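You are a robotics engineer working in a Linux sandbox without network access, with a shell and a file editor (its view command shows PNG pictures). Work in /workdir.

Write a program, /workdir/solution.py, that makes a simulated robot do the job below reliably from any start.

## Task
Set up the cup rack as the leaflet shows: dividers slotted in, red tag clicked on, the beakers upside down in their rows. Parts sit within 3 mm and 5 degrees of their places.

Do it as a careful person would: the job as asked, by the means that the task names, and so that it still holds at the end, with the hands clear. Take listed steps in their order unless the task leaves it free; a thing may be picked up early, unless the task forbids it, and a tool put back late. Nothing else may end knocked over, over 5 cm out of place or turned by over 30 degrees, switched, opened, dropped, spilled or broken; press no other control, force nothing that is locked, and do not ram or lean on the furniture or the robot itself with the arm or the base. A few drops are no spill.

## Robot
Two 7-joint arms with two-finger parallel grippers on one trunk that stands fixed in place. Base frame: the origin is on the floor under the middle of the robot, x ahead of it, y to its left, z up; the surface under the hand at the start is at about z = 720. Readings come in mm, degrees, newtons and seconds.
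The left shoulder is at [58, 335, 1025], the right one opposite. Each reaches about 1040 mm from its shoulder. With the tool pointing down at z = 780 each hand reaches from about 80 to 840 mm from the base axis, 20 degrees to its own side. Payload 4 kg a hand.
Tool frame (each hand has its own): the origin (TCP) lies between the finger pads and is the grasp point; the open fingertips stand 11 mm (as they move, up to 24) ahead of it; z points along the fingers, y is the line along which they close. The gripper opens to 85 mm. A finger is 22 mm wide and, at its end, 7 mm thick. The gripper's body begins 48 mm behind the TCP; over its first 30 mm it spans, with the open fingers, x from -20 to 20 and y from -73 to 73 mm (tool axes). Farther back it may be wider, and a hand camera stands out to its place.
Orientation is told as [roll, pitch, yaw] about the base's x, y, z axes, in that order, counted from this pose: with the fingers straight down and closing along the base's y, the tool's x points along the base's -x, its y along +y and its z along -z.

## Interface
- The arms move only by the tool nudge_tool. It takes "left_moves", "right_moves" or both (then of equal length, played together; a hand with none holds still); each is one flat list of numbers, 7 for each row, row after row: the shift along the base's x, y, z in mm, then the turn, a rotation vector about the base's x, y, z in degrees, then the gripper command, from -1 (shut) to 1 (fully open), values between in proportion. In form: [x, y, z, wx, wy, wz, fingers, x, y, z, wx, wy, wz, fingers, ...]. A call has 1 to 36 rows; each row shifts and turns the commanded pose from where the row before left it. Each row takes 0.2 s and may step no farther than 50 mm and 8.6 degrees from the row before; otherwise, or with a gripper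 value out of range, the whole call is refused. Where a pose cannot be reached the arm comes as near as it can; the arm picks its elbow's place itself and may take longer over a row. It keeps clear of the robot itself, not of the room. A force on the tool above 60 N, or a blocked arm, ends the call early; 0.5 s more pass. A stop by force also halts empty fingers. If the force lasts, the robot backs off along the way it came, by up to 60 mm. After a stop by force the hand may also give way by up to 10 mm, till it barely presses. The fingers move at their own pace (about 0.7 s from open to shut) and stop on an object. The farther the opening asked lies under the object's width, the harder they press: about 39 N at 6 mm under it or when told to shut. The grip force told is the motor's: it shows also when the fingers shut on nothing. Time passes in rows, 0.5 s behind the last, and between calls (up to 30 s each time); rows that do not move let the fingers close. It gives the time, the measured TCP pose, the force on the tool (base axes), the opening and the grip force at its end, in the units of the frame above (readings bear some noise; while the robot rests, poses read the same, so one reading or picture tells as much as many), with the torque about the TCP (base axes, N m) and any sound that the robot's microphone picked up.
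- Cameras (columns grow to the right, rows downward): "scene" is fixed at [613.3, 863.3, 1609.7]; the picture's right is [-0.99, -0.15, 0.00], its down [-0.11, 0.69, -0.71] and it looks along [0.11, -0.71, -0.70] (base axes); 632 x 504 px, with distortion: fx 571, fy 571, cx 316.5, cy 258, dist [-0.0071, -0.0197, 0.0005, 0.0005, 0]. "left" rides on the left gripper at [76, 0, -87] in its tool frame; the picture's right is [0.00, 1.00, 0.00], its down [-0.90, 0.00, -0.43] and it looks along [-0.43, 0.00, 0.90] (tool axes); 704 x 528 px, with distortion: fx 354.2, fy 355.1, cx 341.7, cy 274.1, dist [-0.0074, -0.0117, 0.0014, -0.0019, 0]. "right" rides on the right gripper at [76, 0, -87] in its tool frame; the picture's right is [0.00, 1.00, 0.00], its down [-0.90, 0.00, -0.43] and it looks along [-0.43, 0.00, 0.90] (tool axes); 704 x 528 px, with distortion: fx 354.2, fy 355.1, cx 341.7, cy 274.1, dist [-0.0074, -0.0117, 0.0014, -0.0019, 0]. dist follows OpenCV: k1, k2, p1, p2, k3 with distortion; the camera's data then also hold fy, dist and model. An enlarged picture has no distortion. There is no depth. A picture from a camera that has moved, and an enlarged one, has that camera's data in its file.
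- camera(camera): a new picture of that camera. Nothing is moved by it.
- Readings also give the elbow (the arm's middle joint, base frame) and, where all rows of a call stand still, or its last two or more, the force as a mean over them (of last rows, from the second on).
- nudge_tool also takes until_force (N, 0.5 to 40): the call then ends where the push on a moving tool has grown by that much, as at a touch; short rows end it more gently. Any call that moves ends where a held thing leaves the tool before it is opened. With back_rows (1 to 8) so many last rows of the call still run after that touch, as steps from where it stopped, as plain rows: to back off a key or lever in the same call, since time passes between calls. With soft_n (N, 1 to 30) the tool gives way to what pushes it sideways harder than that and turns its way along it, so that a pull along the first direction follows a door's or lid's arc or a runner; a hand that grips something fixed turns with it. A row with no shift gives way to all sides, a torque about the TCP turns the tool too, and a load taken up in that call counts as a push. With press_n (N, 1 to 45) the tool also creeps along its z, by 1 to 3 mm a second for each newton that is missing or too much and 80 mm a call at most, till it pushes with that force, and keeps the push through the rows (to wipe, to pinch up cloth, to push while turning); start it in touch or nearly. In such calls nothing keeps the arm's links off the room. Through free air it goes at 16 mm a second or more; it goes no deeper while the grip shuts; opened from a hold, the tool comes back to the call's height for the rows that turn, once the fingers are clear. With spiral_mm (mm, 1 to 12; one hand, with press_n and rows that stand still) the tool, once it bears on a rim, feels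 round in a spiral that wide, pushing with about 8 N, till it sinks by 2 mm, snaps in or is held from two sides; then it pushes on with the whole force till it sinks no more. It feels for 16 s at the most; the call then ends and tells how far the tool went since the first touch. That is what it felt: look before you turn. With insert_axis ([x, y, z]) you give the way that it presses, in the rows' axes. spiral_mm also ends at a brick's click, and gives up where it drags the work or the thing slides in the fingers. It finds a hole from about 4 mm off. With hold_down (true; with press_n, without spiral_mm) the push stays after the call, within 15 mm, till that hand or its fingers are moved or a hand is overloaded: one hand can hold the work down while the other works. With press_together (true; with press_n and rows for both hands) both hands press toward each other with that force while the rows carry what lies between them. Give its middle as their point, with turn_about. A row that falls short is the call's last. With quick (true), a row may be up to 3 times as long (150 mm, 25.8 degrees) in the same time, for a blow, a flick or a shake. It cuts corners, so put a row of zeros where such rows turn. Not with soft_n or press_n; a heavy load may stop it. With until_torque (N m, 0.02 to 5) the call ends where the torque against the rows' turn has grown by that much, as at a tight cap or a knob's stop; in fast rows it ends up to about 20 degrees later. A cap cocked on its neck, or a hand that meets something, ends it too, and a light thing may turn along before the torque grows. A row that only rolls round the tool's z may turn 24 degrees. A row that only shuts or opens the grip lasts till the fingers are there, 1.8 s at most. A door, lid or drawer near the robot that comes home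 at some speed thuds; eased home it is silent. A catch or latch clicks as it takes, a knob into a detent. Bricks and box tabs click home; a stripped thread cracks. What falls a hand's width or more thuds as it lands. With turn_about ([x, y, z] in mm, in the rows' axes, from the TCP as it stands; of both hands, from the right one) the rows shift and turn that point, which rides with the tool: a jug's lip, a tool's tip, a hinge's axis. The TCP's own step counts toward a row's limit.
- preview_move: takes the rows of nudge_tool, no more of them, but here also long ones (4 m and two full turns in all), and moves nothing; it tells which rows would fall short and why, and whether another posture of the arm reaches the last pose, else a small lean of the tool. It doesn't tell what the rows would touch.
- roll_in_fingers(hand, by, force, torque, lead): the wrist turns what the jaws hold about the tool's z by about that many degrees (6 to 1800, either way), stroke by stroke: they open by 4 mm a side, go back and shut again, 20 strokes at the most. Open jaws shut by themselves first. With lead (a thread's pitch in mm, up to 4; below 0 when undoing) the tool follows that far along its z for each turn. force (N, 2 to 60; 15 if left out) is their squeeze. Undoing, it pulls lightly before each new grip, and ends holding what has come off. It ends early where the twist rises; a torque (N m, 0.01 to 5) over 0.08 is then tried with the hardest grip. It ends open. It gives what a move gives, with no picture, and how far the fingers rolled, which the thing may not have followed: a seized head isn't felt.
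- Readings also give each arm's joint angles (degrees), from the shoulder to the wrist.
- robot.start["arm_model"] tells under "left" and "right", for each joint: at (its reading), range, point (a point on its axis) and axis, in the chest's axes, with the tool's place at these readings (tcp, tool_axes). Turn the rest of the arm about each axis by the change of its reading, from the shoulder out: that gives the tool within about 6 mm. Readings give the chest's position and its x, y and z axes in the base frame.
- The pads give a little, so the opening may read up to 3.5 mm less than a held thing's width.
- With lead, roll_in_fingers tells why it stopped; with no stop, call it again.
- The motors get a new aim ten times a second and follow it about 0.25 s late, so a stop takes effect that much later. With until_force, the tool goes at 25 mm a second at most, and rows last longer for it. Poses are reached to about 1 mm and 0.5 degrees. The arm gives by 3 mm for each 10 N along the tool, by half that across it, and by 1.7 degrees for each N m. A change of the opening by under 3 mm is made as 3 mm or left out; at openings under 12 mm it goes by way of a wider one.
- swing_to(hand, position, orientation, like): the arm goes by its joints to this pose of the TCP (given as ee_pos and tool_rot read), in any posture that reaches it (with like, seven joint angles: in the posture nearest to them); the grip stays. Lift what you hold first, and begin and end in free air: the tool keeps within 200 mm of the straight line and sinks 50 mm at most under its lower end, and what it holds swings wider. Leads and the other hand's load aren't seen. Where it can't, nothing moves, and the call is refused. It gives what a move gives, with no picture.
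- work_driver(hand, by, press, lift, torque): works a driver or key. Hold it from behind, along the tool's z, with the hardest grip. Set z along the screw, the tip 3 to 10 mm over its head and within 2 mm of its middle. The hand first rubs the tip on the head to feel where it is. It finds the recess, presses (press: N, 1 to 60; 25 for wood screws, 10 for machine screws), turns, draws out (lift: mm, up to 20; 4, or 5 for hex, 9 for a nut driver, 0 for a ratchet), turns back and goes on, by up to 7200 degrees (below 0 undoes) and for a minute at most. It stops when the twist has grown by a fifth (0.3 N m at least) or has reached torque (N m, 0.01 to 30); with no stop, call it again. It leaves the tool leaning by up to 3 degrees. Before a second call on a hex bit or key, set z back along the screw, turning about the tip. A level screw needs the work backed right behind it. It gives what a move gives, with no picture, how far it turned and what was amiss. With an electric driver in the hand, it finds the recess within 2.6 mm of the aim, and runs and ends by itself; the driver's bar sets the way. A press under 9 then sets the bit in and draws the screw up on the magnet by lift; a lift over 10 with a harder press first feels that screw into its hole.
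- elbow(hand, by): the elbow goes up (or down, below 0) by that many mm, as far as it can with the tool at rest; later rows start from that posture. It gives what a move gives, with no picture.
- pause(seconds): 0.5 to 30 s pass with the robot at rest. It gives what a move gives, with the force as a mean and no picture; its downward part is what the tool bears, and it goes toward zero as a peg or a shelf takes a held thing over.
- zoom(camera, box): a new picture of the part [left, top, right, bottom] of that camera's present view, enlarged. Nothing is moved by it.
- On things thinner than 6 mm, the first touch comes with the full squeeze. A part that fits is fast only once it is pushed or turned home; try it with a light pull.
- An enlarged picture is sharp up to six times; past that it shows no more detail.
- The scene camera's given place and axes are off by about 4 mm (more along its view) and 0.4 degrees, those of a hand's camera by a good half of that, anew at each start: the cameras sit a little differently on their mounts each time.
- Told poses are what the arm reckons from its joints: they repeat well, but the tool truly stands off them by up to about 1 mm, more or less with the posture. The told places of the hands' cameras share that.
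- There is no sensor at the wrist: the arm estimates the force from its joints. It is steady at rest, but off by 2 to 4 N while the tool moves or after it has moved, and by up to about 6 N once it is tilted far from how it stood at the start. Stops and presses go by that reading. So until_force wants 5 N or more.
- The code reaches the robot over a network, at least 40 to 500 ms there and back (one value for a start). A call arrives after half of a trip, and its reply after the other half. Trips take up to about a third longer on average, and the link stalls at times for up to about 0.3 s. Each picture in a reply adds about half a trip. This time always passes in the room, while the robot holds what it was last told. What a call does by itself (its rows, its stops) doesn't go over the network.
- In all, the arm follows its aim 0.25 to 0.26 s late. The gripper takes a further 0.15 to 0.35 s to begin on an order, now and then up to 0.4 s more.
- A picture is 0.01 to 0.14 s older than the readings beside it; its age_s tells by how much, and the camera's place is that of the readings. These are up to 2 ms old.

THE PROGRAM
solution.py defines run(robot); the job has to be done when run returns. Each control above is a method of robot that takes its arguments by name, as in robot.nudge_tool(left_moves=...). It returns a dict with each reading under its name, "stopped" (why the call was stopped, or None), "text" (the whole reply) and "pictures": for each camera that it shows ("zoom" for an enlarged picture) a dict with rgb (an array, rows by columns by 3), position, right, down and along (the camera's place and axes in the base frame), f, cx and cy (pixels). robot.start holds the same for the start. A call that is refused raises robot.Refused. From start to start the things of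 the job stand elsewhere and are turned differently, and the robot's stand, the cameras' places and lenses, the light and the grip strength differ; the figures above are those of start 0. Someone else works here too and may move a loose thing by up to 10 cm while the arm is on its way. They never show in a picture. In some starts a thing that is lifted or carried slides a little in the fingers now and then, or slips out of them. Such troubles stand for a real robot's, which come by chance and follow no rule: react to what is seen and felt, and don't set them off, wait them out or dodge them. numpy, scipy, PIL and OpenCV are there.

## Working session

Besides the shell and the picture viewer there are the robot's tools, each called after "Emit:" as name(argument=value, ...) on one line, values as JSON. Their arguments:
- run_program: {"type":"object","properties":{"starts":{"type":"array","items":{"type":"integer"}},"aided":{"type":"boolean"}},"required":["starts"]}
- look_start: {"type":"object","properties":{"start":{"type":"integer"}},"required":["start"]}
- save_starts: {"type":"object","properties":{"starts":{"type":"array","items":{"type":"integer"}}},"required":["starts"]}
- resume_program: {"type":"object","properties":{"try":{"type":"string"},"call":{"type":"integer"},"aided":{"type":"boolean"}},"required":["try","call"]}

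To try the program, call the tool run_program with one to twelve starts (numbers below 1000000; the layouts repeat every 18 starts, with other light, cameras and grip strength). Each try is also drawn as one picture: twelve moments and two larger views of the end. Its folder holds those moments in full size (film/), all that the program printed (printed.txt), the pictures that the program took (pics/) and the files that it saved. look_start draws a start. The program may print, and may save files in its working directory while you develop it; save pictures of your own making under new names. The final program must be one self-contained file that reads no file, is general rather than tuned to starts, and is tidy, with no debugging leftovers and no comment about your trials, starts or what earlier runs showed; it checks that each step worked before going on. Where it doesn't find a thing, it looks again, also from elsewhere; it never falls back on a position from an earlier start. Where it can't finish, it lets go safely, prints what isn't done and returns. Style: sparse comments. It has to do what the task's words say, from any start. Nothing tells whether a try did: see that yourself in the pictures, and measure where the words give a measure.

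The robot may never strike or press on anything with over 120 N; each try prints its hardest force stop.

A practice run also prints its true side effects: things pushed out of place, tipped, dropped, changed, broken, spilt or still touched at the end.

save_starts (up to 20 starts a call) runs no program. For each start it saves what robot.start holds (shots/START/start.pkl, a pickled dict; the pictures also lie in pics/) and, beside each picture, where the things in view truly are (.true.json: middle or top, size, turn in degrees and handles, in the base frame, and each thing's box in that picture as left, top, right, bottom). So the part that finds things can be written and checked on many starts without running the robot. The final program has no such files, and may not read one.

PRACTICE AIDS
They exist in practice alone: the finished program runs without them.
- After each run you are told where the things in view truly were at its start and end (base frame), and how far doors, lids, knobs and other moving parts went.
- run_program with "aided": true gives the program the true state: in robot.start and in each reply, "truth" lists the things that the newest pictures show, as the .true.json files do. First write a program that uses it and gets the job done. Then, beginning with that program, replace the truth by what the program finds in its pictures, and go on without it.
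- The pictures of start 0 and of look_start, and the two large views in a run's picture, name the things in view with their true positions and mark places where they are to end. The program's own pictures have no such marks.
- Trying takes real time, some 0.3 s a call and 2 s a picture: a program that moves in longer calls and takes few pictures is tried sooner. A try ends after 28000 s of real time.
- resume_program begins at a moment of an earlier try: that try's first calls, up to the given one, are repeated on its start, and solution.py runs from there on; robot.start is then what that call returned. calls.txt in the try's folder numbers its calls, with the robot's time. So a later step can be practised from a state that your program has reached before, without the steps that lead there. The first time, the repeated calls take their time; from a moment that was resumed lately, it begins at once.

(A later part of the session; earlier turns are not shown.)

View /workdir/runs/041_start403/film.png

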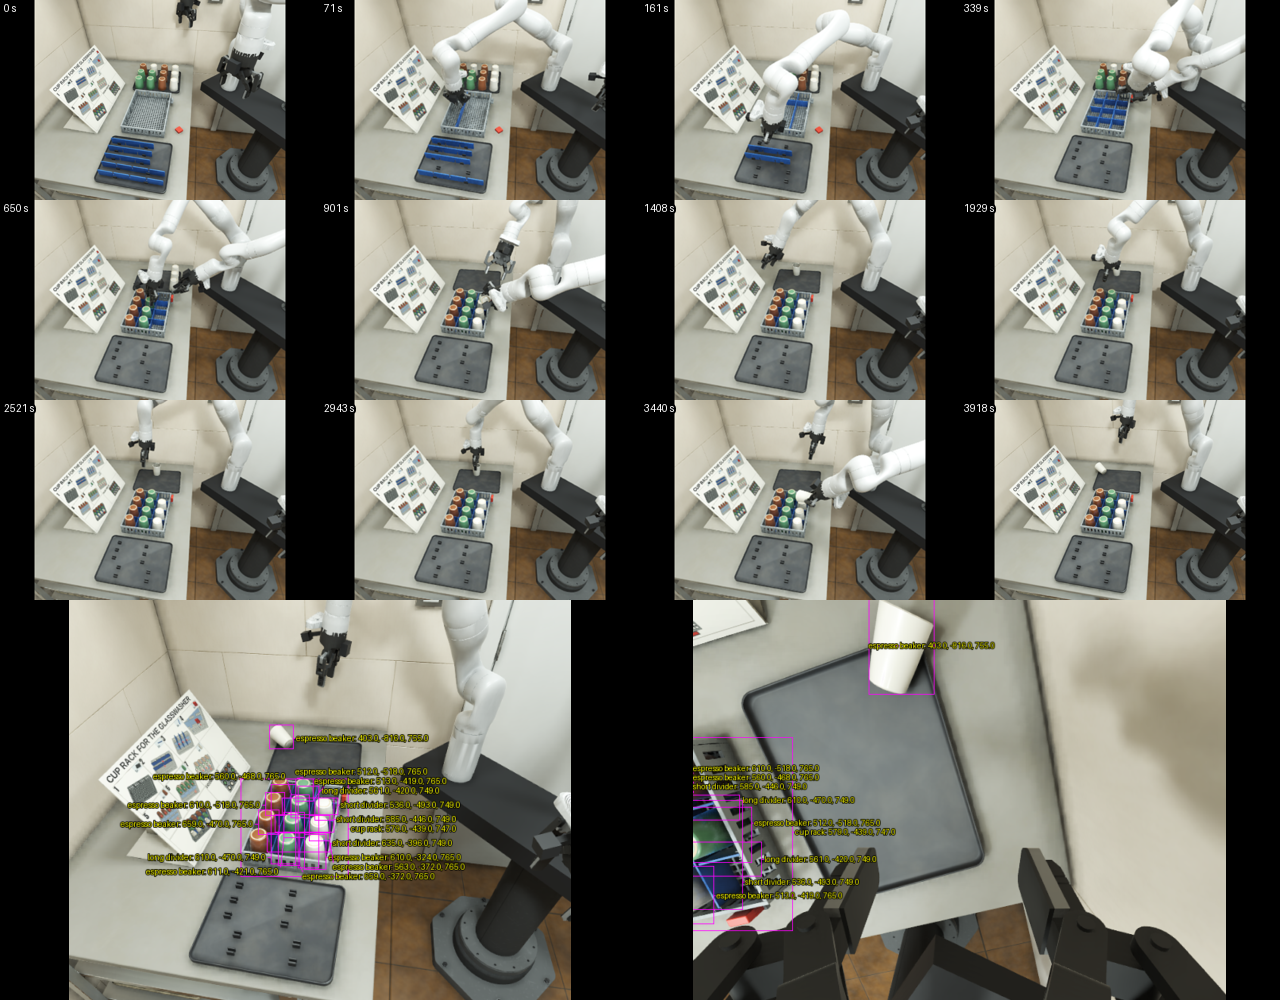

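```bash
cd /workdir && grep -n "" runs/041_start403/log.txt | sed -n '/#428 /,$p' | grep -v " move " | cut -c1-220 | head -150
```

```text
543:TROUBLE white beaker 4: the right hand did not arrive (stopped in row 7 (right hand): the held thing left the tool; the commanded pose is now the measured one)
544:CHECKPOINT 428
549:  rack [587.25, -447.27, 719.18] ypr [-135.65, -0.16, 0.25] share 0.90
551:noted []
552:noted []
554:  study white [385.63, -460.11, 761.76] ypr [154.23, 15.28, -151.94] votes [0.0] [0.] eye [ 410.  -393.5  985.9]
556:  study white [398.07, -420.56, 750.32] ypr [-31.63, -12.91, -83.93] votes [-0.0] [-0.] eye [ 563.  -544.8  984.7]
558:  study white [314.12, -584.31, 753.44] ypr [138.34, 7.72, -97.26] votes [0.98] [27.5] eye [ 263.2 -493.1  987.1]
560:  study white [314.74, -586.41, 749.25] ypr [134.24, 30.45, -98.01] votes [0.95] [26.5] eye [ 433.5 -654.8  982. ]
561:     [315.89, -586.54, 752.3] ypr [134.33, 33.02, -96.9] ['1.00 5.3', '0.55 0.5']
563:  study white [314.97, -586.07, 748.79] ypr [134.32, 27.89, -97.1] votes [0.8] [22.3] eye [ 434.8 -382.4  984.9]
564:     [315.74, -586.48, 750.66] ypr [135.01, 26.42, -97.59] ['1.00 7.9', '0.46 -1.7']
565:found white [315.74, -586.48, 751.84] ypr [135.01, 26.42, -97.59] stray mouth 48.39823105282709
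568:take white right cost 2.6 [315.74, -586.48, 751.84] ypr [135.01, 26.42, -97.59] -> [314.93, -587.76, 751.57] ypr [134.96, 26.42, -97.59] share 0.92 hold [-6.4, -12.76, -13.02] ypr [-116.62, -83.21, 0.0] 52.9399741504
572:  gripped at 865.2
577:hand over [552.94, -335.45, 902.17] ypr [-32.01, 2.78, -57.15] [-9.98, -5.76, 35.77] ypr [30.0, -32.0, 180.0]
580:  in the air [0.24, 0.29, -2.51] ypr [-4.26, -0.2, 1.89] 0.7934782608695652
588:  swung right [-61.  16.   0. 101.  -0.  53.   1.] [-61.  16.  -0. 102.  -0.  53.   1.] ['clock: 907.5']
591:hand over [504.9, -178.91, 885.51] ypr [19.71, 48.82, -42.59] [-7.51, -4.33, -12.0] ypr [30.0, 90.0, 0.0]
594:  in the air [0.82, 1.0, 0.09] ypr [-0.37, 2.76, -1.38] 0.9319148936170213
603:hand over [504.9, -178.91, 888.72] ypr [16.82, 52.93, -36.4] [-11.13, -2.98, 35.77] ypr [15.0, -32.0, 180.0]
606:  in the air [0.01, -0.23, 1.68] ypr [0.67, -2.04, 1.84] 0.9007352941176471
615:hand over [552.94, -335.45, 914.95] ypr [-178.64, 73.65, 42.92] [-4.33, 7.51, -12.0] ypr [-60.0, 90.0, 0.0]
618:  in the air [0.55, 1.33, 1.5] ypr [-2.23, 1.65, 3.74] 0.7319148936170212
627:hand over [552.94, -335.45, 891.94] ypr [130.94, 26.05, 34.16] [8.15, 8.15, 35.77] ypr [-135.0, -32.0, -180.0]
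630:  in the air [1.01, -2.23, 1.13] ypr [11.94, -1.07, -3.21] 0.7518248175182481
639:hand over [552.94, -335.45, 915.34] ypr [158.2, 14.71, 47.82] [-0.0, 8.67, -12.0] ypr [-90.0, 90.0, 0.0]
642:  in the air [-0.25, 1.6, 0.91] ypr [5.63, -0.36, 1.27] 0.8589743589743589
650:TROUBLE white beaker 4: no arm can bring it there
651:CHECKPOINT 528
658:  rack [587.28, -447.22, 719.29] ypr [-135.64, -0.17, 0.23] share 0.92
660:noted []
661:noted []
663:  study white [327.3, -717.77, 770.96] ypr [-65.21, -59.02, 8.1] votes [0.77] [21.5] eye [ 386.5 -822.2  985.5]
665:  study white [328.68, -710.76, 761.28] ypr [-168.91, 56.13, 71.24] votes [0.83] [23.3] eye [ 328.7 -503.4  984. ]
666:     [327.79, -719.03, 750.39] ypr [-137.68, 55.79, 99.27] ['0.80 5.5', '0.36 -1.5']
668:  study white [330.93, -716.33, 758.99] ypr [127.93, 74.72, 13.28] votes [0.85] [23.7] eye [ 531.7 -605.2  983.7]
669:     [329.67, -721.77, 751.46] ypr [-92.99, 82.69, 142.27] ['1.00 10.0', '0.54 -0.3']
670:found white [329.67, -721.77, 751.46] ypr [-92.99, 82.69, 142.27] stray mouth -55.03454807106794
673:take white right cost 2.2 [329.67, -721.77, 751.46] ypr [-92.99, 82.69, 142.27] -> [330.01, -723.77, 751.28] ypr [-93.57, 82.69, 142.27] share 1.00 hold [-17.23, 1.35, -13.04] ypr [-4.49, 84.22, -0.0] 52.938680293533
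677:  gripped at 1136.0
682:hand over [552.96, -335.41, 894.05] ypr [61.59, 49.36, -12.19] [-5.76, 9.98, 35.77] ypr [-60.0, -32.0, 180.0]
685:  in the air [2.14, 1.01, -3.71] ypr [-7.49, 2.01, -0.46] 0.7372013651877133
694:hand over [552.96, -335.41, 916.3] ypr [56.11, 43.63, -14.18] [-8.67, -0.0, -12.0] ypr [0.0, 90.0, 0.0]
697:  in the air [-3.35, -0.0, 0.39] ypr [0.27, 3.8, 0.65] 0.8614718614718615
706:hand over [552.96, -335.41, 892.21] ypr [59.36, 41.15, -9.67] [-2.98, 11.13, 35.77] ypr [-75.0, -32.0, 180.0]
709:  in the air [-0.78, 0.33, -0.05] ypr [1.88, 4.63, -2.75] 0.6240601503759399
718:hand over [552.96, -335.41, 976.6] ypr [-173.51, 40.3, 104.66] [1.17, 4.37, -31.56] ypr [-105.0, 12.0, 0.0]
722:  in the air [3.9, -1.0, 0.21] ypr [-1.69, -4.61, -0.52] 0.7916666666666666
731:hand over [552.96, -335.41, 963.21] ypr [175.21, 41.92, 97.39] [2.98, 11.13, 35.77] ypr [-105.0, -32.0, 180.0]
734:  in the air [0.42, -0.23, -0.16] ypr [-2.43, -0.42, 3.21] 0.702054794520548
743:hand over [552.96, -335.41, 982.43] ypr [177.14, 44.42, 99.18] [2.26, 3.92, -31.56] ypr [-120.0, 12.0, -0.0]
746:  in the air [-0.31, -1.82, -0.41] ypr [0.5, 0.5, -3.01] 0.8571428571428571
754:TROUBLE white beaker 4: no arm can bring it there
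755:CHECKPOINT 626
762:  rack [587.28, -447.38, 719.06] ypr [-135.65, -0.18, 0.22] share 0.91
764:noted []
765:noted []
767:  study white [417.33, -674.46, 834.51] ypr [23.89, -18.11, -130.24] votes [1.69] [47.2] eye [ 385.4 -699.1  986.3]
769:  study white [296.93, -778.66, 757.08] ypr [-114.24, 26.58, -64.6] votes [0.09] [2.7] eye [ 494.2 -544.8  985.1]
771:  study white [721.42, -644.57, 849.75] ypr [-81.7, -31.87, 75.38] votes [1.68] [47.] eye [ 654.3 -627.7  986. ]
773:  study white [726.81, -650.63, 769.7] ypr [-11.68, 14.94, 148.69] votes [0.7] [19.7] eye [ 791.3 -528.9  983.6]
774:     [722.43, -647.0, 776.62] ypr [-12.23, 13.97, 156.37] ['0.33 -1.1', '0.23 -5.6']
776:  study white [726.32, -650.8, 769.13] ypr [-8.44, 20.96, 151.05] votes [0.46] [12.9] eye [ 724.9 -592.6  983.2]
777:     [714.39, -657.26, 773.28] ypr [-31.01, 15.14, 142.14] ['0.57 -0.7', '0.21 -10.1']
779:  study white [727.64, -655.54, 768.6] ypr [2.8, 23.36, 143.22] votes [0.51] [14.4] eye [ 529.8 -765.9  983.7]
780:     [712.83, -658.33, 772.9] ypr [-29.46, 16.94, 141.53] ['0.60 -0.1', '0.50 -5.2']
783:  study white [257.43, -778.14, 842.81] ypr [88.36, -49.59, 80.49] votes [0.45] [12.7] eye [ 373.9 -725.   986.7]
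785:  study white [395.62, -734.28, 752.75] ypr [169.52, -50.29, 80.11] votes [0.07] [1.9] eye [ 225.6 -760.6  982.8]
788:  study white [268.82, -774.39, 756.09] ypr [141.77, 34.63, 120.11] votes [0.03] [1.] eye [ 375.  -717.   986.6]
790:  study white [358.61, -755.64, 743.43] ypr [56.59, -8.27, 97.22] votes [0.08] [2.1] eye [ 236.4 -576.7  987.8]
793:  study white [332.36, -733.38, 763.72] ypr [19.61, -3.04, 169.0] votes [0.55] [15.3] eye [ 247.  -558.1  987.5]
795:  study white [330.69, -730.78, 767.66] ypr [-66.08, 0.6, -177.69] votes [0.38] [10.5] eye [ 385.7 -763.8  982.2]
796:     [330.06, -731.79, 762.7] ypr [-64.72, -0.44, 179.75] ['0.96 4.9', '0.37 -2.5']
798:  study white [330.77, -731.89, 764.96] ypr [-68.88, -0.92, -178.09] votes [0.35] [9.7] eye [ 270.8 -733.2  980.5]
799:     [330.46, -732.3, 763.21] ypr [-66.58, -0.66, 179.96] ['0.96 7.0', '0.31 -6.5']
800:found white [330.46, -732.3, 762.98] ypr [-66.59, -0.0, 180.0] stray mouth 110.35138479599146
803:take white right cost 3.2 [330.46, -732.3, 762.98] ypr [-66.59, -0.0, 180.0] -> [330.67, -732.64, 763.39] ypr [-66.6, -0.0, 180.0] share 1.00 hold [-14.46, 0.0, -25.5] ypr [-0.0, 15.0, -0.0] 53.09467108440333
807:  gripped at 1525.7
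812:hand over [552.96, -335.53, 938.0] ypr [-25.3, 70.51, -108.04] [-11.13, 2.98, 35.77] ypr [-15.0, -32.0, 180.0]
815:  in the air [-2.02, 0.67, 1.25] ypr [-15.31, -0.53, 0.02] 0.8434163701067615
824:hand over [552.96, -335.53, 971.64] ypr [-25.49, 66.34, -108.13] [-4.52, -0.0, -31.56] ypr [-0.0, 12.0, -0.0]
827:  in the air [1.6, -0.95, -0.8] ypr [-0.9, -2.71, 0.49] 0.8638743455497382
837:hand over [552.96, -335.53, 941.71] ypr [-54.76, 80.39, -134.78] [-9.98, 5.76, 35.77] ypr [-30.0, -32.0, 180.0]
840:  in the air [0.33, 0.6, 1.89] ypr [-5.26, 3.53, -0.76] 0.7231833910034602
850:hand over [552.96, -335.53, 972.47] ypr [-38.33, 77.01, -118.2] [-4.52, -0.0, -31.56] ypr [-0.0, 12.0, -0.0]
853:  in the air [1.57, 0.18, 0.96] ypr [0.12, -2.84, 0.06] 0.8229166666666666
862:hand over [552.96, -335.53, 950.2] ypr [-31.92, 71.29, -114.95] [-11.13, 2.98, 35.77] ypr [-15.0, -32.0, 180.0]
865:  in the air [-0.16, 0.06, 2.08] ypr [-2.32, 3.34, 0.13] 0.621160409556314
874:hand over [552.96, -335.53, 973.65] ypr [-36.74, 72.24, -123.19] [-3.92, 2.26, -31.56] ypr [-30.0, 12.0, -0.0]
877:  in the air [1.49, -0.86, -0.15] ypr [2.95, -0.49, -1.78] 0.812
885:TROUBLE white beaker 4: no arm can bring it there
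886:CHECKPOINT 750
893:  rack [587.2, -447.29, 719.29] ypr [-135.63, -0.17, 0.18] share 0.92
895:noted []
896:noted []
898:  study white [420.44, -673.96, 832.93] ypr [14.74, -10.07, -136.48] votes [1.8] [50.3] eye [ 384.9 -697.1  986. ]
900:  study white [295.27, -775.17, 758.85] ypr [-149.91, 61.68, 84.54] votes [0.1] [2.7] eye [ 497.6 -544.1  983.7]
902:  study white [605.85, -663.31, 753.57] ypr [126.01, 18.83, 85.95] votes [0.0] [0.1] eye [ 610.6 -572.   986.3]
904:  study white [719.73, -658.42, 769.1] ypr [160.78, -6.99, -153.11] votes [0.62] [17.5] eye [ 570.  -721.7  985.2]
905:     [715.47, -656.96, 766.26] ypr [159.07, -9.92, -158.78] ['0.28 -2.3', '0.24 -4.5']
907:  study white [720.49, -656.41, 773.37] ypr [-142.05, -33.4, 11.89] votes [0.42] [11.6] eye [ 826.7 -470.4  983.8]
908:     [702.72, -666.04, 767.49] ypr [158.04, -10.48, -157.4] ['0.62 -0.5', '0.24 -9.8']
910:  study white [721.66, -655.13, 773.18] ypr [150.83, -5.51, 30.82] votes [0.31] [8.6] eye [ 703.9 -611.2  983.7]
911:     [700.56, -670.16, 766.0] ypr [157.72, -10.65, -157.52] ['0.65 -0.5', '0.40 -8.7']
912:found white [700.56, -670.16, 766.0] ypr [157.72, -10.65, -157.52] stray mouth 43.66555086614364
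915:take white right cost 6.7 [700.56, -670.16, 766.0] ypr [157.72, -10.65, -157.52] -> [702.63, -666.32, 765.94] ypr [157.54, -10.65, -157.52] share 0.32 hold [19.31, 11.2, -24.61] ypr [-150.0, 43.24, 0.0] 52.1488242336
916:TROUBLE white beaker 4: it is not where it was taken to be
917:CHECKPOINT 774
919:  rack [587.31, -447.0, 719.37] ypr [-135.63, -0.13, 0.19] share 0.92
921:noted []
922:noted []
924:  study white [720.59, -641.17, 831.12] ypr [61.09, 8.7, -135.61] votes [1.57] [44.1] eye [ 630.  -631.5  984.9]
926:  study white [739.93, -632.94, 769.02] ypr [-73.33, 26.71, -168.34] votes [0.61] [17.2] eye [ 798.7 -508.6  983.2]
927:     [740.78, -631.46, 768.49] ypr [-80.62, 18.72, -152.12] ['0.38 -1.3', '0.16 -6.9']
929:  study white [727.02, -648.9, 768.48] ypr [166.13, -18.63, -151.68] votes [0.4] [11.1] eye [ 677.9 -524.1  982.8]
930:     [737.84, -632.03, 775.05] ypr [-81.19, 18.62, -153.97] ['0.45 -2.1', '0.28 -7.8']
932:  study white [740.49, -630.92, 767.58] ypr [40.66, -35.66, -151.39] votes [0.29] [8.3] eye [ 739.2 -576.7  982.4]
933:     [737.79, -633.52, 775.72] ypr [-85.94, 20.56, -155.77] ['0.47 -2.2', '0.25 -12.3']
935:  study white [419.73, -673.56, 833.58] ypr [-133.43, 30.56, 159.95] votes [1.72] [48.2] eye [ 384.5 -697.   983.8]
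937:  study white [414.52, -688.35, 849.15] ypr [-154.63, 76.52, 104.96] votes [0.79] [22.2] eye [ 553.6 -598.2  982.5]
938:     [424.13, -686.28, 856.17] ypr [175.58, 60.59, -113.29] ['0.23 -2.8', '0.17 -4.5']
940:  study white [414.71, -674.49, 835.74] ypr [-153.85, 12.63, 137.11] votes [0.4] [11.3] eye [ 489.8 -725.5  980.4]
941:     [426.27, -689.26, 854.77] ypr [176.53, 61.19, -112.9] ['0.25 -4.7', '0.17 -6.7']
943:  study white [329.88, -729.61, 764.41] ypr [-95.5, 0.02, 177.81] votes [0.33] [9.2] eye [ 445.  -661.6  981.5]
944:     [331.7, -729.87, 764.4] ypr [-96.4, -0.58, 179.11] ['0.99 8.6', '0.41 -5.8']
945:found white [331.7, -729.87, 762.98] ypr [-96.4, -0.0, 180.0] stray mouth 26.54269864537988
948:take white right cost 2.3 [331.7, -729.87, 762.98] ypr [-96.4, -0.0, 180.0] -> [331.15, -729.23, 762.99] ypr [-96.31, -0.0, 180.0] share 0.89 hold [-1.87, 0.0, -37.23] ypr [-0.0, -0.0, 0.0] 56.0
952:  gripped at 2000.6
957:hand over [552.98, -335.25, 963.57] ypr [178.65, 34.9, 105.93] [0.0, 11.53, 35.77] ypr [-90.0, -32.0, 180.0]
960:  in the air [0.27, 0.35, 0.25] ypr [0.91, 0.01, 0.75] 0.684931506849315
969:hand over [552.98, -335.25, 959.34] ypr [170.39, 44.14, 90.55] [-4.07, 7.06, -32.29] ypr [-60.0, 22.0, -0.0]
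972:  in the air [0.18, -1.51, -1.18] ypr [-1.08, -0.71, -1.77] 0.8412698412698413
981:hand over [552.98, -335.25, 946.55] ypr [176.47, 48.68, 94.18] [-2.98, 11.13, 35.77] ypr [-75.0, -32.0, 180.0]
984:  in the air [0.07, 2.02, 5.43] ypr [-3.21, 0.7, 1.06] 0.8596491228070176
993:hand over [552.98, -335.25, 973.08] ypr [-173.39, 40.44, 104.81] [1.17, 4.37, -31.56] ypr [-105.0, 12.0, 0.0]
996:  in the air [-0.71, -2.08, -1.4] ypr [3.65, 1.62, -4.3] 0.8947368421052632
1005:hand over [552.98, -335.25, 944.11] ypr [168.8, -8.5, 97.01] [8.15, 8.15, 35.77] ypr [-135.0, -32.0, -180.0]
1008:  in the air [1.31, -2.23, -1.73] ypr [-1.91, -1.34, 4.8] 0.7098976109215017
1017:hand over [552.98, -335.25, 972.31] ypr [171.67, -10.96, 98.49] [3.2, 3.2, -31.56] ypr [-135.0, 12.0, -0.0]
1021:  in the air [-2.06, -0.33, 0.06] ypr [1.5, 2.03, -2.04] 0.8473684210526315
1029:TROUBLE white beaker 4: no arm can bring it there
1030:CHECKPOINT 876
1037:  rack [587.5, -447.35, 719.08] ypr [-135.64, -0.15, 0.26] share 0.91
1039:noted []
1040:noted []
1042:  study white [420.66, -674.99, 837.94] ypr [18.5, -12.03, -140.65] votes [1.88] [52.7] eye [ 387.3 -697.4  985.7]
1044:  study white [411.8, -680.67, 846.12] ypr [-47.36, 72.86, -156.24] votes [0.36] [10.2] eye [ 495.8 -549.   984.3]
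1045:     [420.11, -676.69, 845.46] ypr [-58.57, 61.05, -175.46] ['0.28 -2.3', '0.25 -3.2']
1047:  study white [329.28, -732.13, 765.02] ypr [-57.59, -0.03, 177.01] votes [0.26] [7.3] eye [ 543.7 -749.6  981.4]
```

```bash
cd /workdir && cat dev/src/h_grasp.py
```

```text
# ---------------------------------------------------------------- grips

# Room left under a carried part for sliding and swinging in the fingers.
SAG = 17.0


@dataclass(eq=False)
class Hold:
    """The tool's pose in a part's frame, the part's width there, and how much wider the fingers come."""
    pose: np.ndarray
    width: float
    cost: float
    spare: float = 11.0

    @property
    def opening(self):
        return max(20.0, self.width + self.spare)

    @property
    def squeeze(self):
        return max(0.0, self.width - 10)


def pinch(tip, towards, tilt, width):
    """The tool's pose with the middle of its fingertips at `tip` when it is open by this width."""
    return tool_pose(tip, towards, tilt) @ frame(-fingertip(width) * Z)


def holds(kind):
    """The holds with which a part can be put into its seat."""
    if kind in ROWS:
        # The fingertips stay above the dividers, or above the rack's rim.
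        choices = grid(range(0, 360, 15), (12, 22, 32), (29, 25.5))
        choices[:, 2] -= 11 * np.sin(np.radians(choices[:, 1]))
        return [Hold(pinch((37 - depth) * Z, towards, tilt, 47.5), 47.5, tilt / 30 + (27 - depth) / 2.5) for towards, tilt, depth in choices]
    if kind in DIVIDERS:
        choices = grid((1, -1), (15, 25, 35, 45, 53), (0, PITCH / 2, PITCH) if kind == "long" else (0, PITCH), (22, 14, 9))
        # The fingertips stay above the clips on the tray.
        choices[:, 3] = np.minimum(choices[:, 3], 25 - 11 * np.sin(np.radians(choices[:, 1])))
        return [Hold(pinch((-end * offset, 0, 21 - depth), 90 - 90 * end, tilt, 3), 3, tilt / 25 + offset ** 2 / 2000 + (22 - depth) / 5)
                for end, tilt, offset, depth in choices]
    found = []
    for side, tilt in grid((1, -1), (28, 35, 42, 50)):
        tip = (0, 11 * np.cos(np.radians(tilt)) - 7, 11 * np.sin(np.radians(tilt)) - 4.5)
        found.append(Hold(frame(turn=-90 * X) @ pinch(tip, 90 * side, side * tilt, 30), 30, abs(tilt - 42) / 10, 9))
    return found


def tightness(pose, opening, solids):
    gap = hand_gap(pose, opening, solids)
    return np.inf if gap < 1.2 else 4 / gap


def alone(pose, hold, neighbours):
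    """Whether the fingers shut without catching a neighbour."""
    return all(hand_gap(pose, width, neighbours) > 0.8 for width in (hold.width, (hold.width + hold.opening) / 2))


def backed(tool, by):
    """The tool drawn back along its pads, as nearly upwards as they allow."""
    _, y, z = tool[:3, :3].T
    return frame(by * unit(Z - y[2] * y - abs(y[2]) * z)) @ tool


def closings(part):
    """Lines in a part's frame along which fingers that come from above can close on it."""
    up = part.pose[2, :3]
    if part.kind in ROWS:
        lines = list(ring(12)[:6]) if abs(up[2]) > 0.87 else [unit(np.cross(Z, up))]
    elif part.kind in DIVIDERS:
        level = unit(np.cross(X, up))
        lines = [Y, Z] + [level] * bool(0.8 < abs(level[2]) < 0.995)
    else:
        lines = [X, Y, Z]
    return [line for line in lines if abs(line @ up) < 0.85]


def any_holds(part, solids, neighbours, depths=(3, 6, 10, 14, 20), tilts=range(-45, 46, 15)):
    """Holds for a part that lies anyhow: the best place for each direction of the tool and depth of its grip."""
    body, up, solids = part.solid(np.eye(4)), part.pose[2, :3], solids + [part.solid()]
    skin, middle = body.skin(2), -12 * Z * (part.kind in ROWS)
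    for line in closings(part):
        flanks = [skin[body.distance(skin + 3 * k * line) > 2.9] for k in (-1, 1)]
        for y, tilt in itertools.product((line, -line), tilts):
            z, axes = unit(up @ y * y - up), frame(middle)
            axes[:3, :3] = np.c_[np.cross(y, z), y, z] @ frame(turn=tilt * Y)[:3, :3]
            sides = [local(axes, flank) for flank in flanks]
            span = np.vstack(sides)[:, 0]
            for depth in depths:
                options = []
                for slide in np.linspace(span.min() + 4, span.max() - 4, 7):
                    pads = [side[abs(side[:, 0] - slide) < 9] for side in sides]
                    if not all(map(len, pads)):
                        continue
                    tip = max(pad[:, 2].min() for pad in pads) + depth
                    held = np.vstack([pad[pad[:, 2] < tip] for pad in pads])
                    width = np.ptp(held[:, 1])
                    pose = axes @ frame((slide, held[:, 1].min() + width / 2, tip - fingertip(width)))
                    cost = abs(tilt) / 25 + 6 / depth + (held.mean(0)[[0, 2]] ** 2).sum() / (6 * part.half.max() + 200)
                    for hold in (Hold(pose, width, cost, 13), Hold(pose, width, cost + 0.5, 6)):
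                        tool = part.pose @ pose
                        tight = tightness(tool, hold.opening, solids)
                        if tight < np.inf and tightness(backed(tool, 20), hold.opening, solids) < np.inf and alone(tool, hold, neighbours):
                            options.append((hold.cost + tight, hold))
                            break
                if options:
                    yield min(options, key=lambda option: option[0])[1]


def alike(kind):
    """Turns after which a part looks the same."""
    return [frame(turn=angle * Z) for angle in range(0, 360, 15 if kind in ROWS else 180)]


def between(a, b, share=0.5, long_way=False):
    shift, turn = step_between(a, b)
    if long_way:
        turn = turn - 360 * unit(turn)
    return placed_at(frame(turn=share * turn) @ a, a[:3, 3] + share * shift)


def overhang(part, hold):
    """How far the part may hang below the fingers."""
    return np.linalg.norm(corners(part.kind) - hold.pose[:3, 3], axis=1).max() - 20 if part.stray else 2 * part.half[2]


def aloft(arm, part, pose, hold):
    """The tool's pose when it holds the part high enough over `pose` to cross the rack's rim."""
    tool = raised(pose @ hold.pose, TABLE + RACK_RIM + SAG + 6 - (pose[2, 3] - part.half[2]))
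    return clear_of(arm, tool, 0) if part.kind == "tag" else tool


def almost_there(part, goal):
    return part.kind in ROWS and not part.stray and np.linalg.norm(part.place - goal[:3, 3]) < 8


def doorway(world, part, goal):
    """Where a beaker crosses the rack's wall, so that it goes on over the empty cells of its row."""
    (x, _, _), (_, y, _) = local(world.rack, [part.place, goal[:3, 3]])
    return apply(world.rack, (np.clip(x, -RACK_HALF[0], RACK_HALF[0]), y, 0))


def hold_costs(world, part):
    """A function that tells what it costs an arm to have the part at a pose in a hold."""
    solids, known = world.solids(part), {}

    def cost_at(arm, pose, hold):
        tool = pose @ hold.pose
        facing = unit(tool[:2, 0]) @ unit(tool[:2, 3] - arm.shoulder[:2]) if part.kind in ROWS and pose[2, 2] > 0.99 else 1.0
        if facing < 0.6 or not in_reach(arm, [tool, raised(tool, 50)]):
            return np.inf
        key = tool.round(2).tobytes()
        if key not in known:
            known[key] = tightness(tool, hold.opening, solids) if not part.stray or alone(tool, hold, world.parts(part)) else np.inf
        return known[key] + 3 * (1 - facing)

    return cost_at


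def transfers(world, arms, part, goals, choices):
    """Ways that bring the part to one of the goals: over it, at it, aloft, halfway, over the goal, at the goal."""
    cost_at, ways, spans = hold_costs(world, part), [], [np.linalg.norm(part.place - arm.shoulder) for arm in arms]
    for (arm, span), hold in itertools.product(zip(arms, spans), choices):
        grasp = part.pose @ hold.pose
        cost = hold.cost + cost_at(arm, part.pose, hold) + (span - min(spans)) / 60
        cost += 3 * sum(np.dot(apart(grasp, failed), (1, 0.5)) < 9 for failed in world.tried)
        for extra, goal in goals if cost < np.inf else []:
            total = cost + extra + cost_at(arm, goal, hold)
            if total == np.inf:
                continue
            up, over = aloft(arm, part, part.pose, hold), aloft(arm, part, goal, hold)
            if part.stray:
                up, halfway = (clear_of(arm, pose @ hold.pose, overhang(part, hold)) for pose in (part.pose, goal))
                routes = [(up, halfway, up if goal is part.pose else over)]
            elif almost_there(part, goal):
                routes = [(raised(grasp, 7), raised(grasp, 7), raised(goal @ hold.pose, 7))]
            else:
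                aside = (doorway(world, part, goal) - (part.place + goal[:3, 3]) / 2) * [1, 1, 0] * (part.kind in ROWS)
                halfways = [frame(aside) @ between(up, over, long_way=long) for long in (False, True)[:1 + (apart(up, over)[1] > 120)]]
                routes = [(up, lifted(halfway) if part.kind == "tag" else halfway, over) for halfway in halfways]
            start = clear_of(arm, backed(grasp, 40), 0)
            ways += [Way(arm, [start, grasp, *route, goal @ hold.pose], total, (part, goal, hold)) for route in routes]
    return ways


def headroom(world, part, hold, poses):
    """How much higher than these poses the part has to be carried to pass everything."""
    solids = world.solids(part)
    skin, hand = apply(inverse(hold.pose), part.solid(np.eye(4)).skin(7)), hand_skin(round(hold.width))[::5]
    tools = [between(a, b, t) for a, b in zip(poses, poses[1:]) for t in np.linspace(0, 1, 20)]
    swept = np.vstack([points for tool in tools for points in (apply(tool, skin) - SAG * Z, apply(tool, hand))])
    swept = swept[swept[:, 2] < HIGH]
    return next((rise for rise in (0, 10, 20) if not len(swept) or clearance(swept + rise * Z, solids).min() > 5.5), 30)


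def takings(world, giver, taker, part, goals):
    """Holds with their costs: those with which the taker can put the part in, then those for handing it back."""
    cost_at, choices = hold_costs(world, replace(part, stray=False)), holds(part.kind)
    ranked = (sorted(((h.cost + cost_at(taker, goal, h), goal, h) for goal in goals), key=lambda pair: pair[0]) for h in choices)
    pairs, best = [pair for ranking in ranked for pair in ranking[:2] if pair[0] < np.inf], {}
    for (cost, goal, hold), effort in zip(pairs, ease(world, taker, giver, [[g @ h.pose] for _, g, h in pairs]) if pairs else []):
        best[hold] = min(cost + effort, best.get(hold, np.inf))
    yield [(cost, hold) for hold, cost in best.items() if cost < np.inf]
    others = [replace(h, pose=FLIP @ h.pose, width=2 * part.half[1]) for h in choices]
    if part.kind in ROWS:
        others += [Hold(frame(level * Z, towards * Z) @ frame(turn=90 * Y) @ pinch(-12 * Z, 0, 0, 54), 54, 1.5)
                   for level, towards in grid((-12, -2), range(0, 360, 30))]
    yield [(h.cost, h) for h in others]


def meeting(world, giver, taker, part, hold, goals, rng):
    """The pose in the air at which a part is best handed over, the taker's hold, and the pose from which it looks."""
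    giving = hand_solids(hold.pose, hold.opening)
    places = [between(world.rack, frame((450, 0, TABLE)), share)[:3, 3] for share in (0.25, 0.6, 1.0)]
    # A hand's camera would see a divider edge on if it came straight.
    asides = [frame(turn=angle * X) @ frame(-130 * Z) for angle in ((-30, 30) if part.kind in DIVIDERS else [0])]
    for choices in takings(world, giver, taker, part, goals):
        options = []
        for cost, taking in choices:
            hand = apply(taking.pose, hand_skin(round(taking.opening + 12)))
            if clearance(np.vstack([hand, hand - 30 * taking.pose[:3, 2]])[::3], giving).min() < 9:
                continue
            across = unit(taking.pose[:3, 2] - hold.pose[:3, 2])
            ahead = unit(taking.pose[:3, 2] + hold.pose[:3, 2] + 0.05 * np.cross(across, hold.pose[:3, 0] + hold.pose[:3, 1]))
            for place, pitch, yaw in itertools.product(places, range(0, 91, 30), (-30, 0, 30)):
                wanted = frame(turn=(yaw + heading(place)) * Z) @ frame(turn=-pitch * Y)
                pose = frame(place)
                pose[:3, :3] = Rotation.align_vectors([wanted[:3, 1] * np.sign(giver.shoulder[1]), -wanted[:3, 2]], [across, ahead])[0].as_matrix()
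                pose = lifted(pose @ hold.pose, giver.hanging) @ inverse(hold.pose)
                for aside in asides:
                    path = [pose @ taking.pose @ aside, pose @ taking.pose]
                    if in_reach(giver, [pose @ hold.pose]) and in_reach(taker, path):
                        options.append((cost + abs(pitch - 30) / 60 + abs(yaw) / 60, pose, taking, path))
        options = sorted(options, key=lambda option: option[0] + 2.5 * rng.random())[:250]
        if options:
            costs, poses, _, paths = zip(*options)
            retreats = [[pose @ hold.pose, pose @ hold.pose @ frame(-110 * Z)] for pose in poses]
            costs = costs + ease(world, giver, taker, retreats) + ease(world, taker, giver, paths)
            if costs.min() < np.inf:
                _, pose, taking, path = options[costs.argmin()]
                return pose, taking, path[0]
    raise Trouble("it can't be handed over")


def slides(world, part):
    """For each direction, the shift along the ground after which a part can well be gripped."""
    solids, core = world.solids(part), replace(part.solid(), half=np.maximum(part.half - 4, 0.01)).skin(5)
    room = min(clearance(core, solids).min(), 1) - 1.2
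    for way in ring(8) @ frame(turn=heading(part.pose[:3, part.half.argmax()]) * Z)[:3, :3].T:
        shifts = []
        for far in range(20, 181, 20):
            moved = replace(part, pose=frame(far * way) @ part.pose)
            swept = np.vstack([core + (far - back) * way for back in range(0, 20, 4)])
            if len(shifts) == 2 or world.afield(moved.place) > max(35, world.afield(part.place)) or clearance(swept, solids).min() < room:
                break
            if any(tightness(moved.pose @ h.pose, h.opening + 8, solids) < 2.5 for h in any_holds(moved, solids, world.parts(part), (3, 10), [0])):
                shifts.append(far * way)
        yield from shifts[-1:]


def drags(world, arms, part):
    """Ways that draw a part into the open by its top, with the fingers shut."""
    solids, skin, ways = world.solids(part), part.solid().skin(4), []
    for shift in slides(world, part):
        # Drawn towards the robot it stays clear of what stands behind.
        effort = (1.5 * np.linalg.norm(shift) + shift @ unit(part.place * [1, 1, 0])) / 40
        for ahead, towards, tilt in itertools.product((0, 0.4), range(0, 360, 45), (0, 20)):
            spot = part.place + ahead * np.ptp(skin @ unit(shift)) / 2 * unit(shift)
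            near = skin[np.linalg.norm((skin - spot)[:, :2], axis=1) < 10]
            touch = pinch((*spot[:2], near[:, 2].max(initial=TABLE) + 11 * np.sin(np.radians(tilt))), towards, tilt, 0)
            cost = max(tightness(frame(share * shift) @ touch, 0, solids) for share in (0, 0.5, 1)) + tilt / 20 - ahead
            if len(near) and cost < np.inf:
                ways += [Way(arm, [clear_of(arm, raised(touch, 40), 0), touch, frame(shift) @ touch], cost + effort) for arm in arms]
    return ways
```

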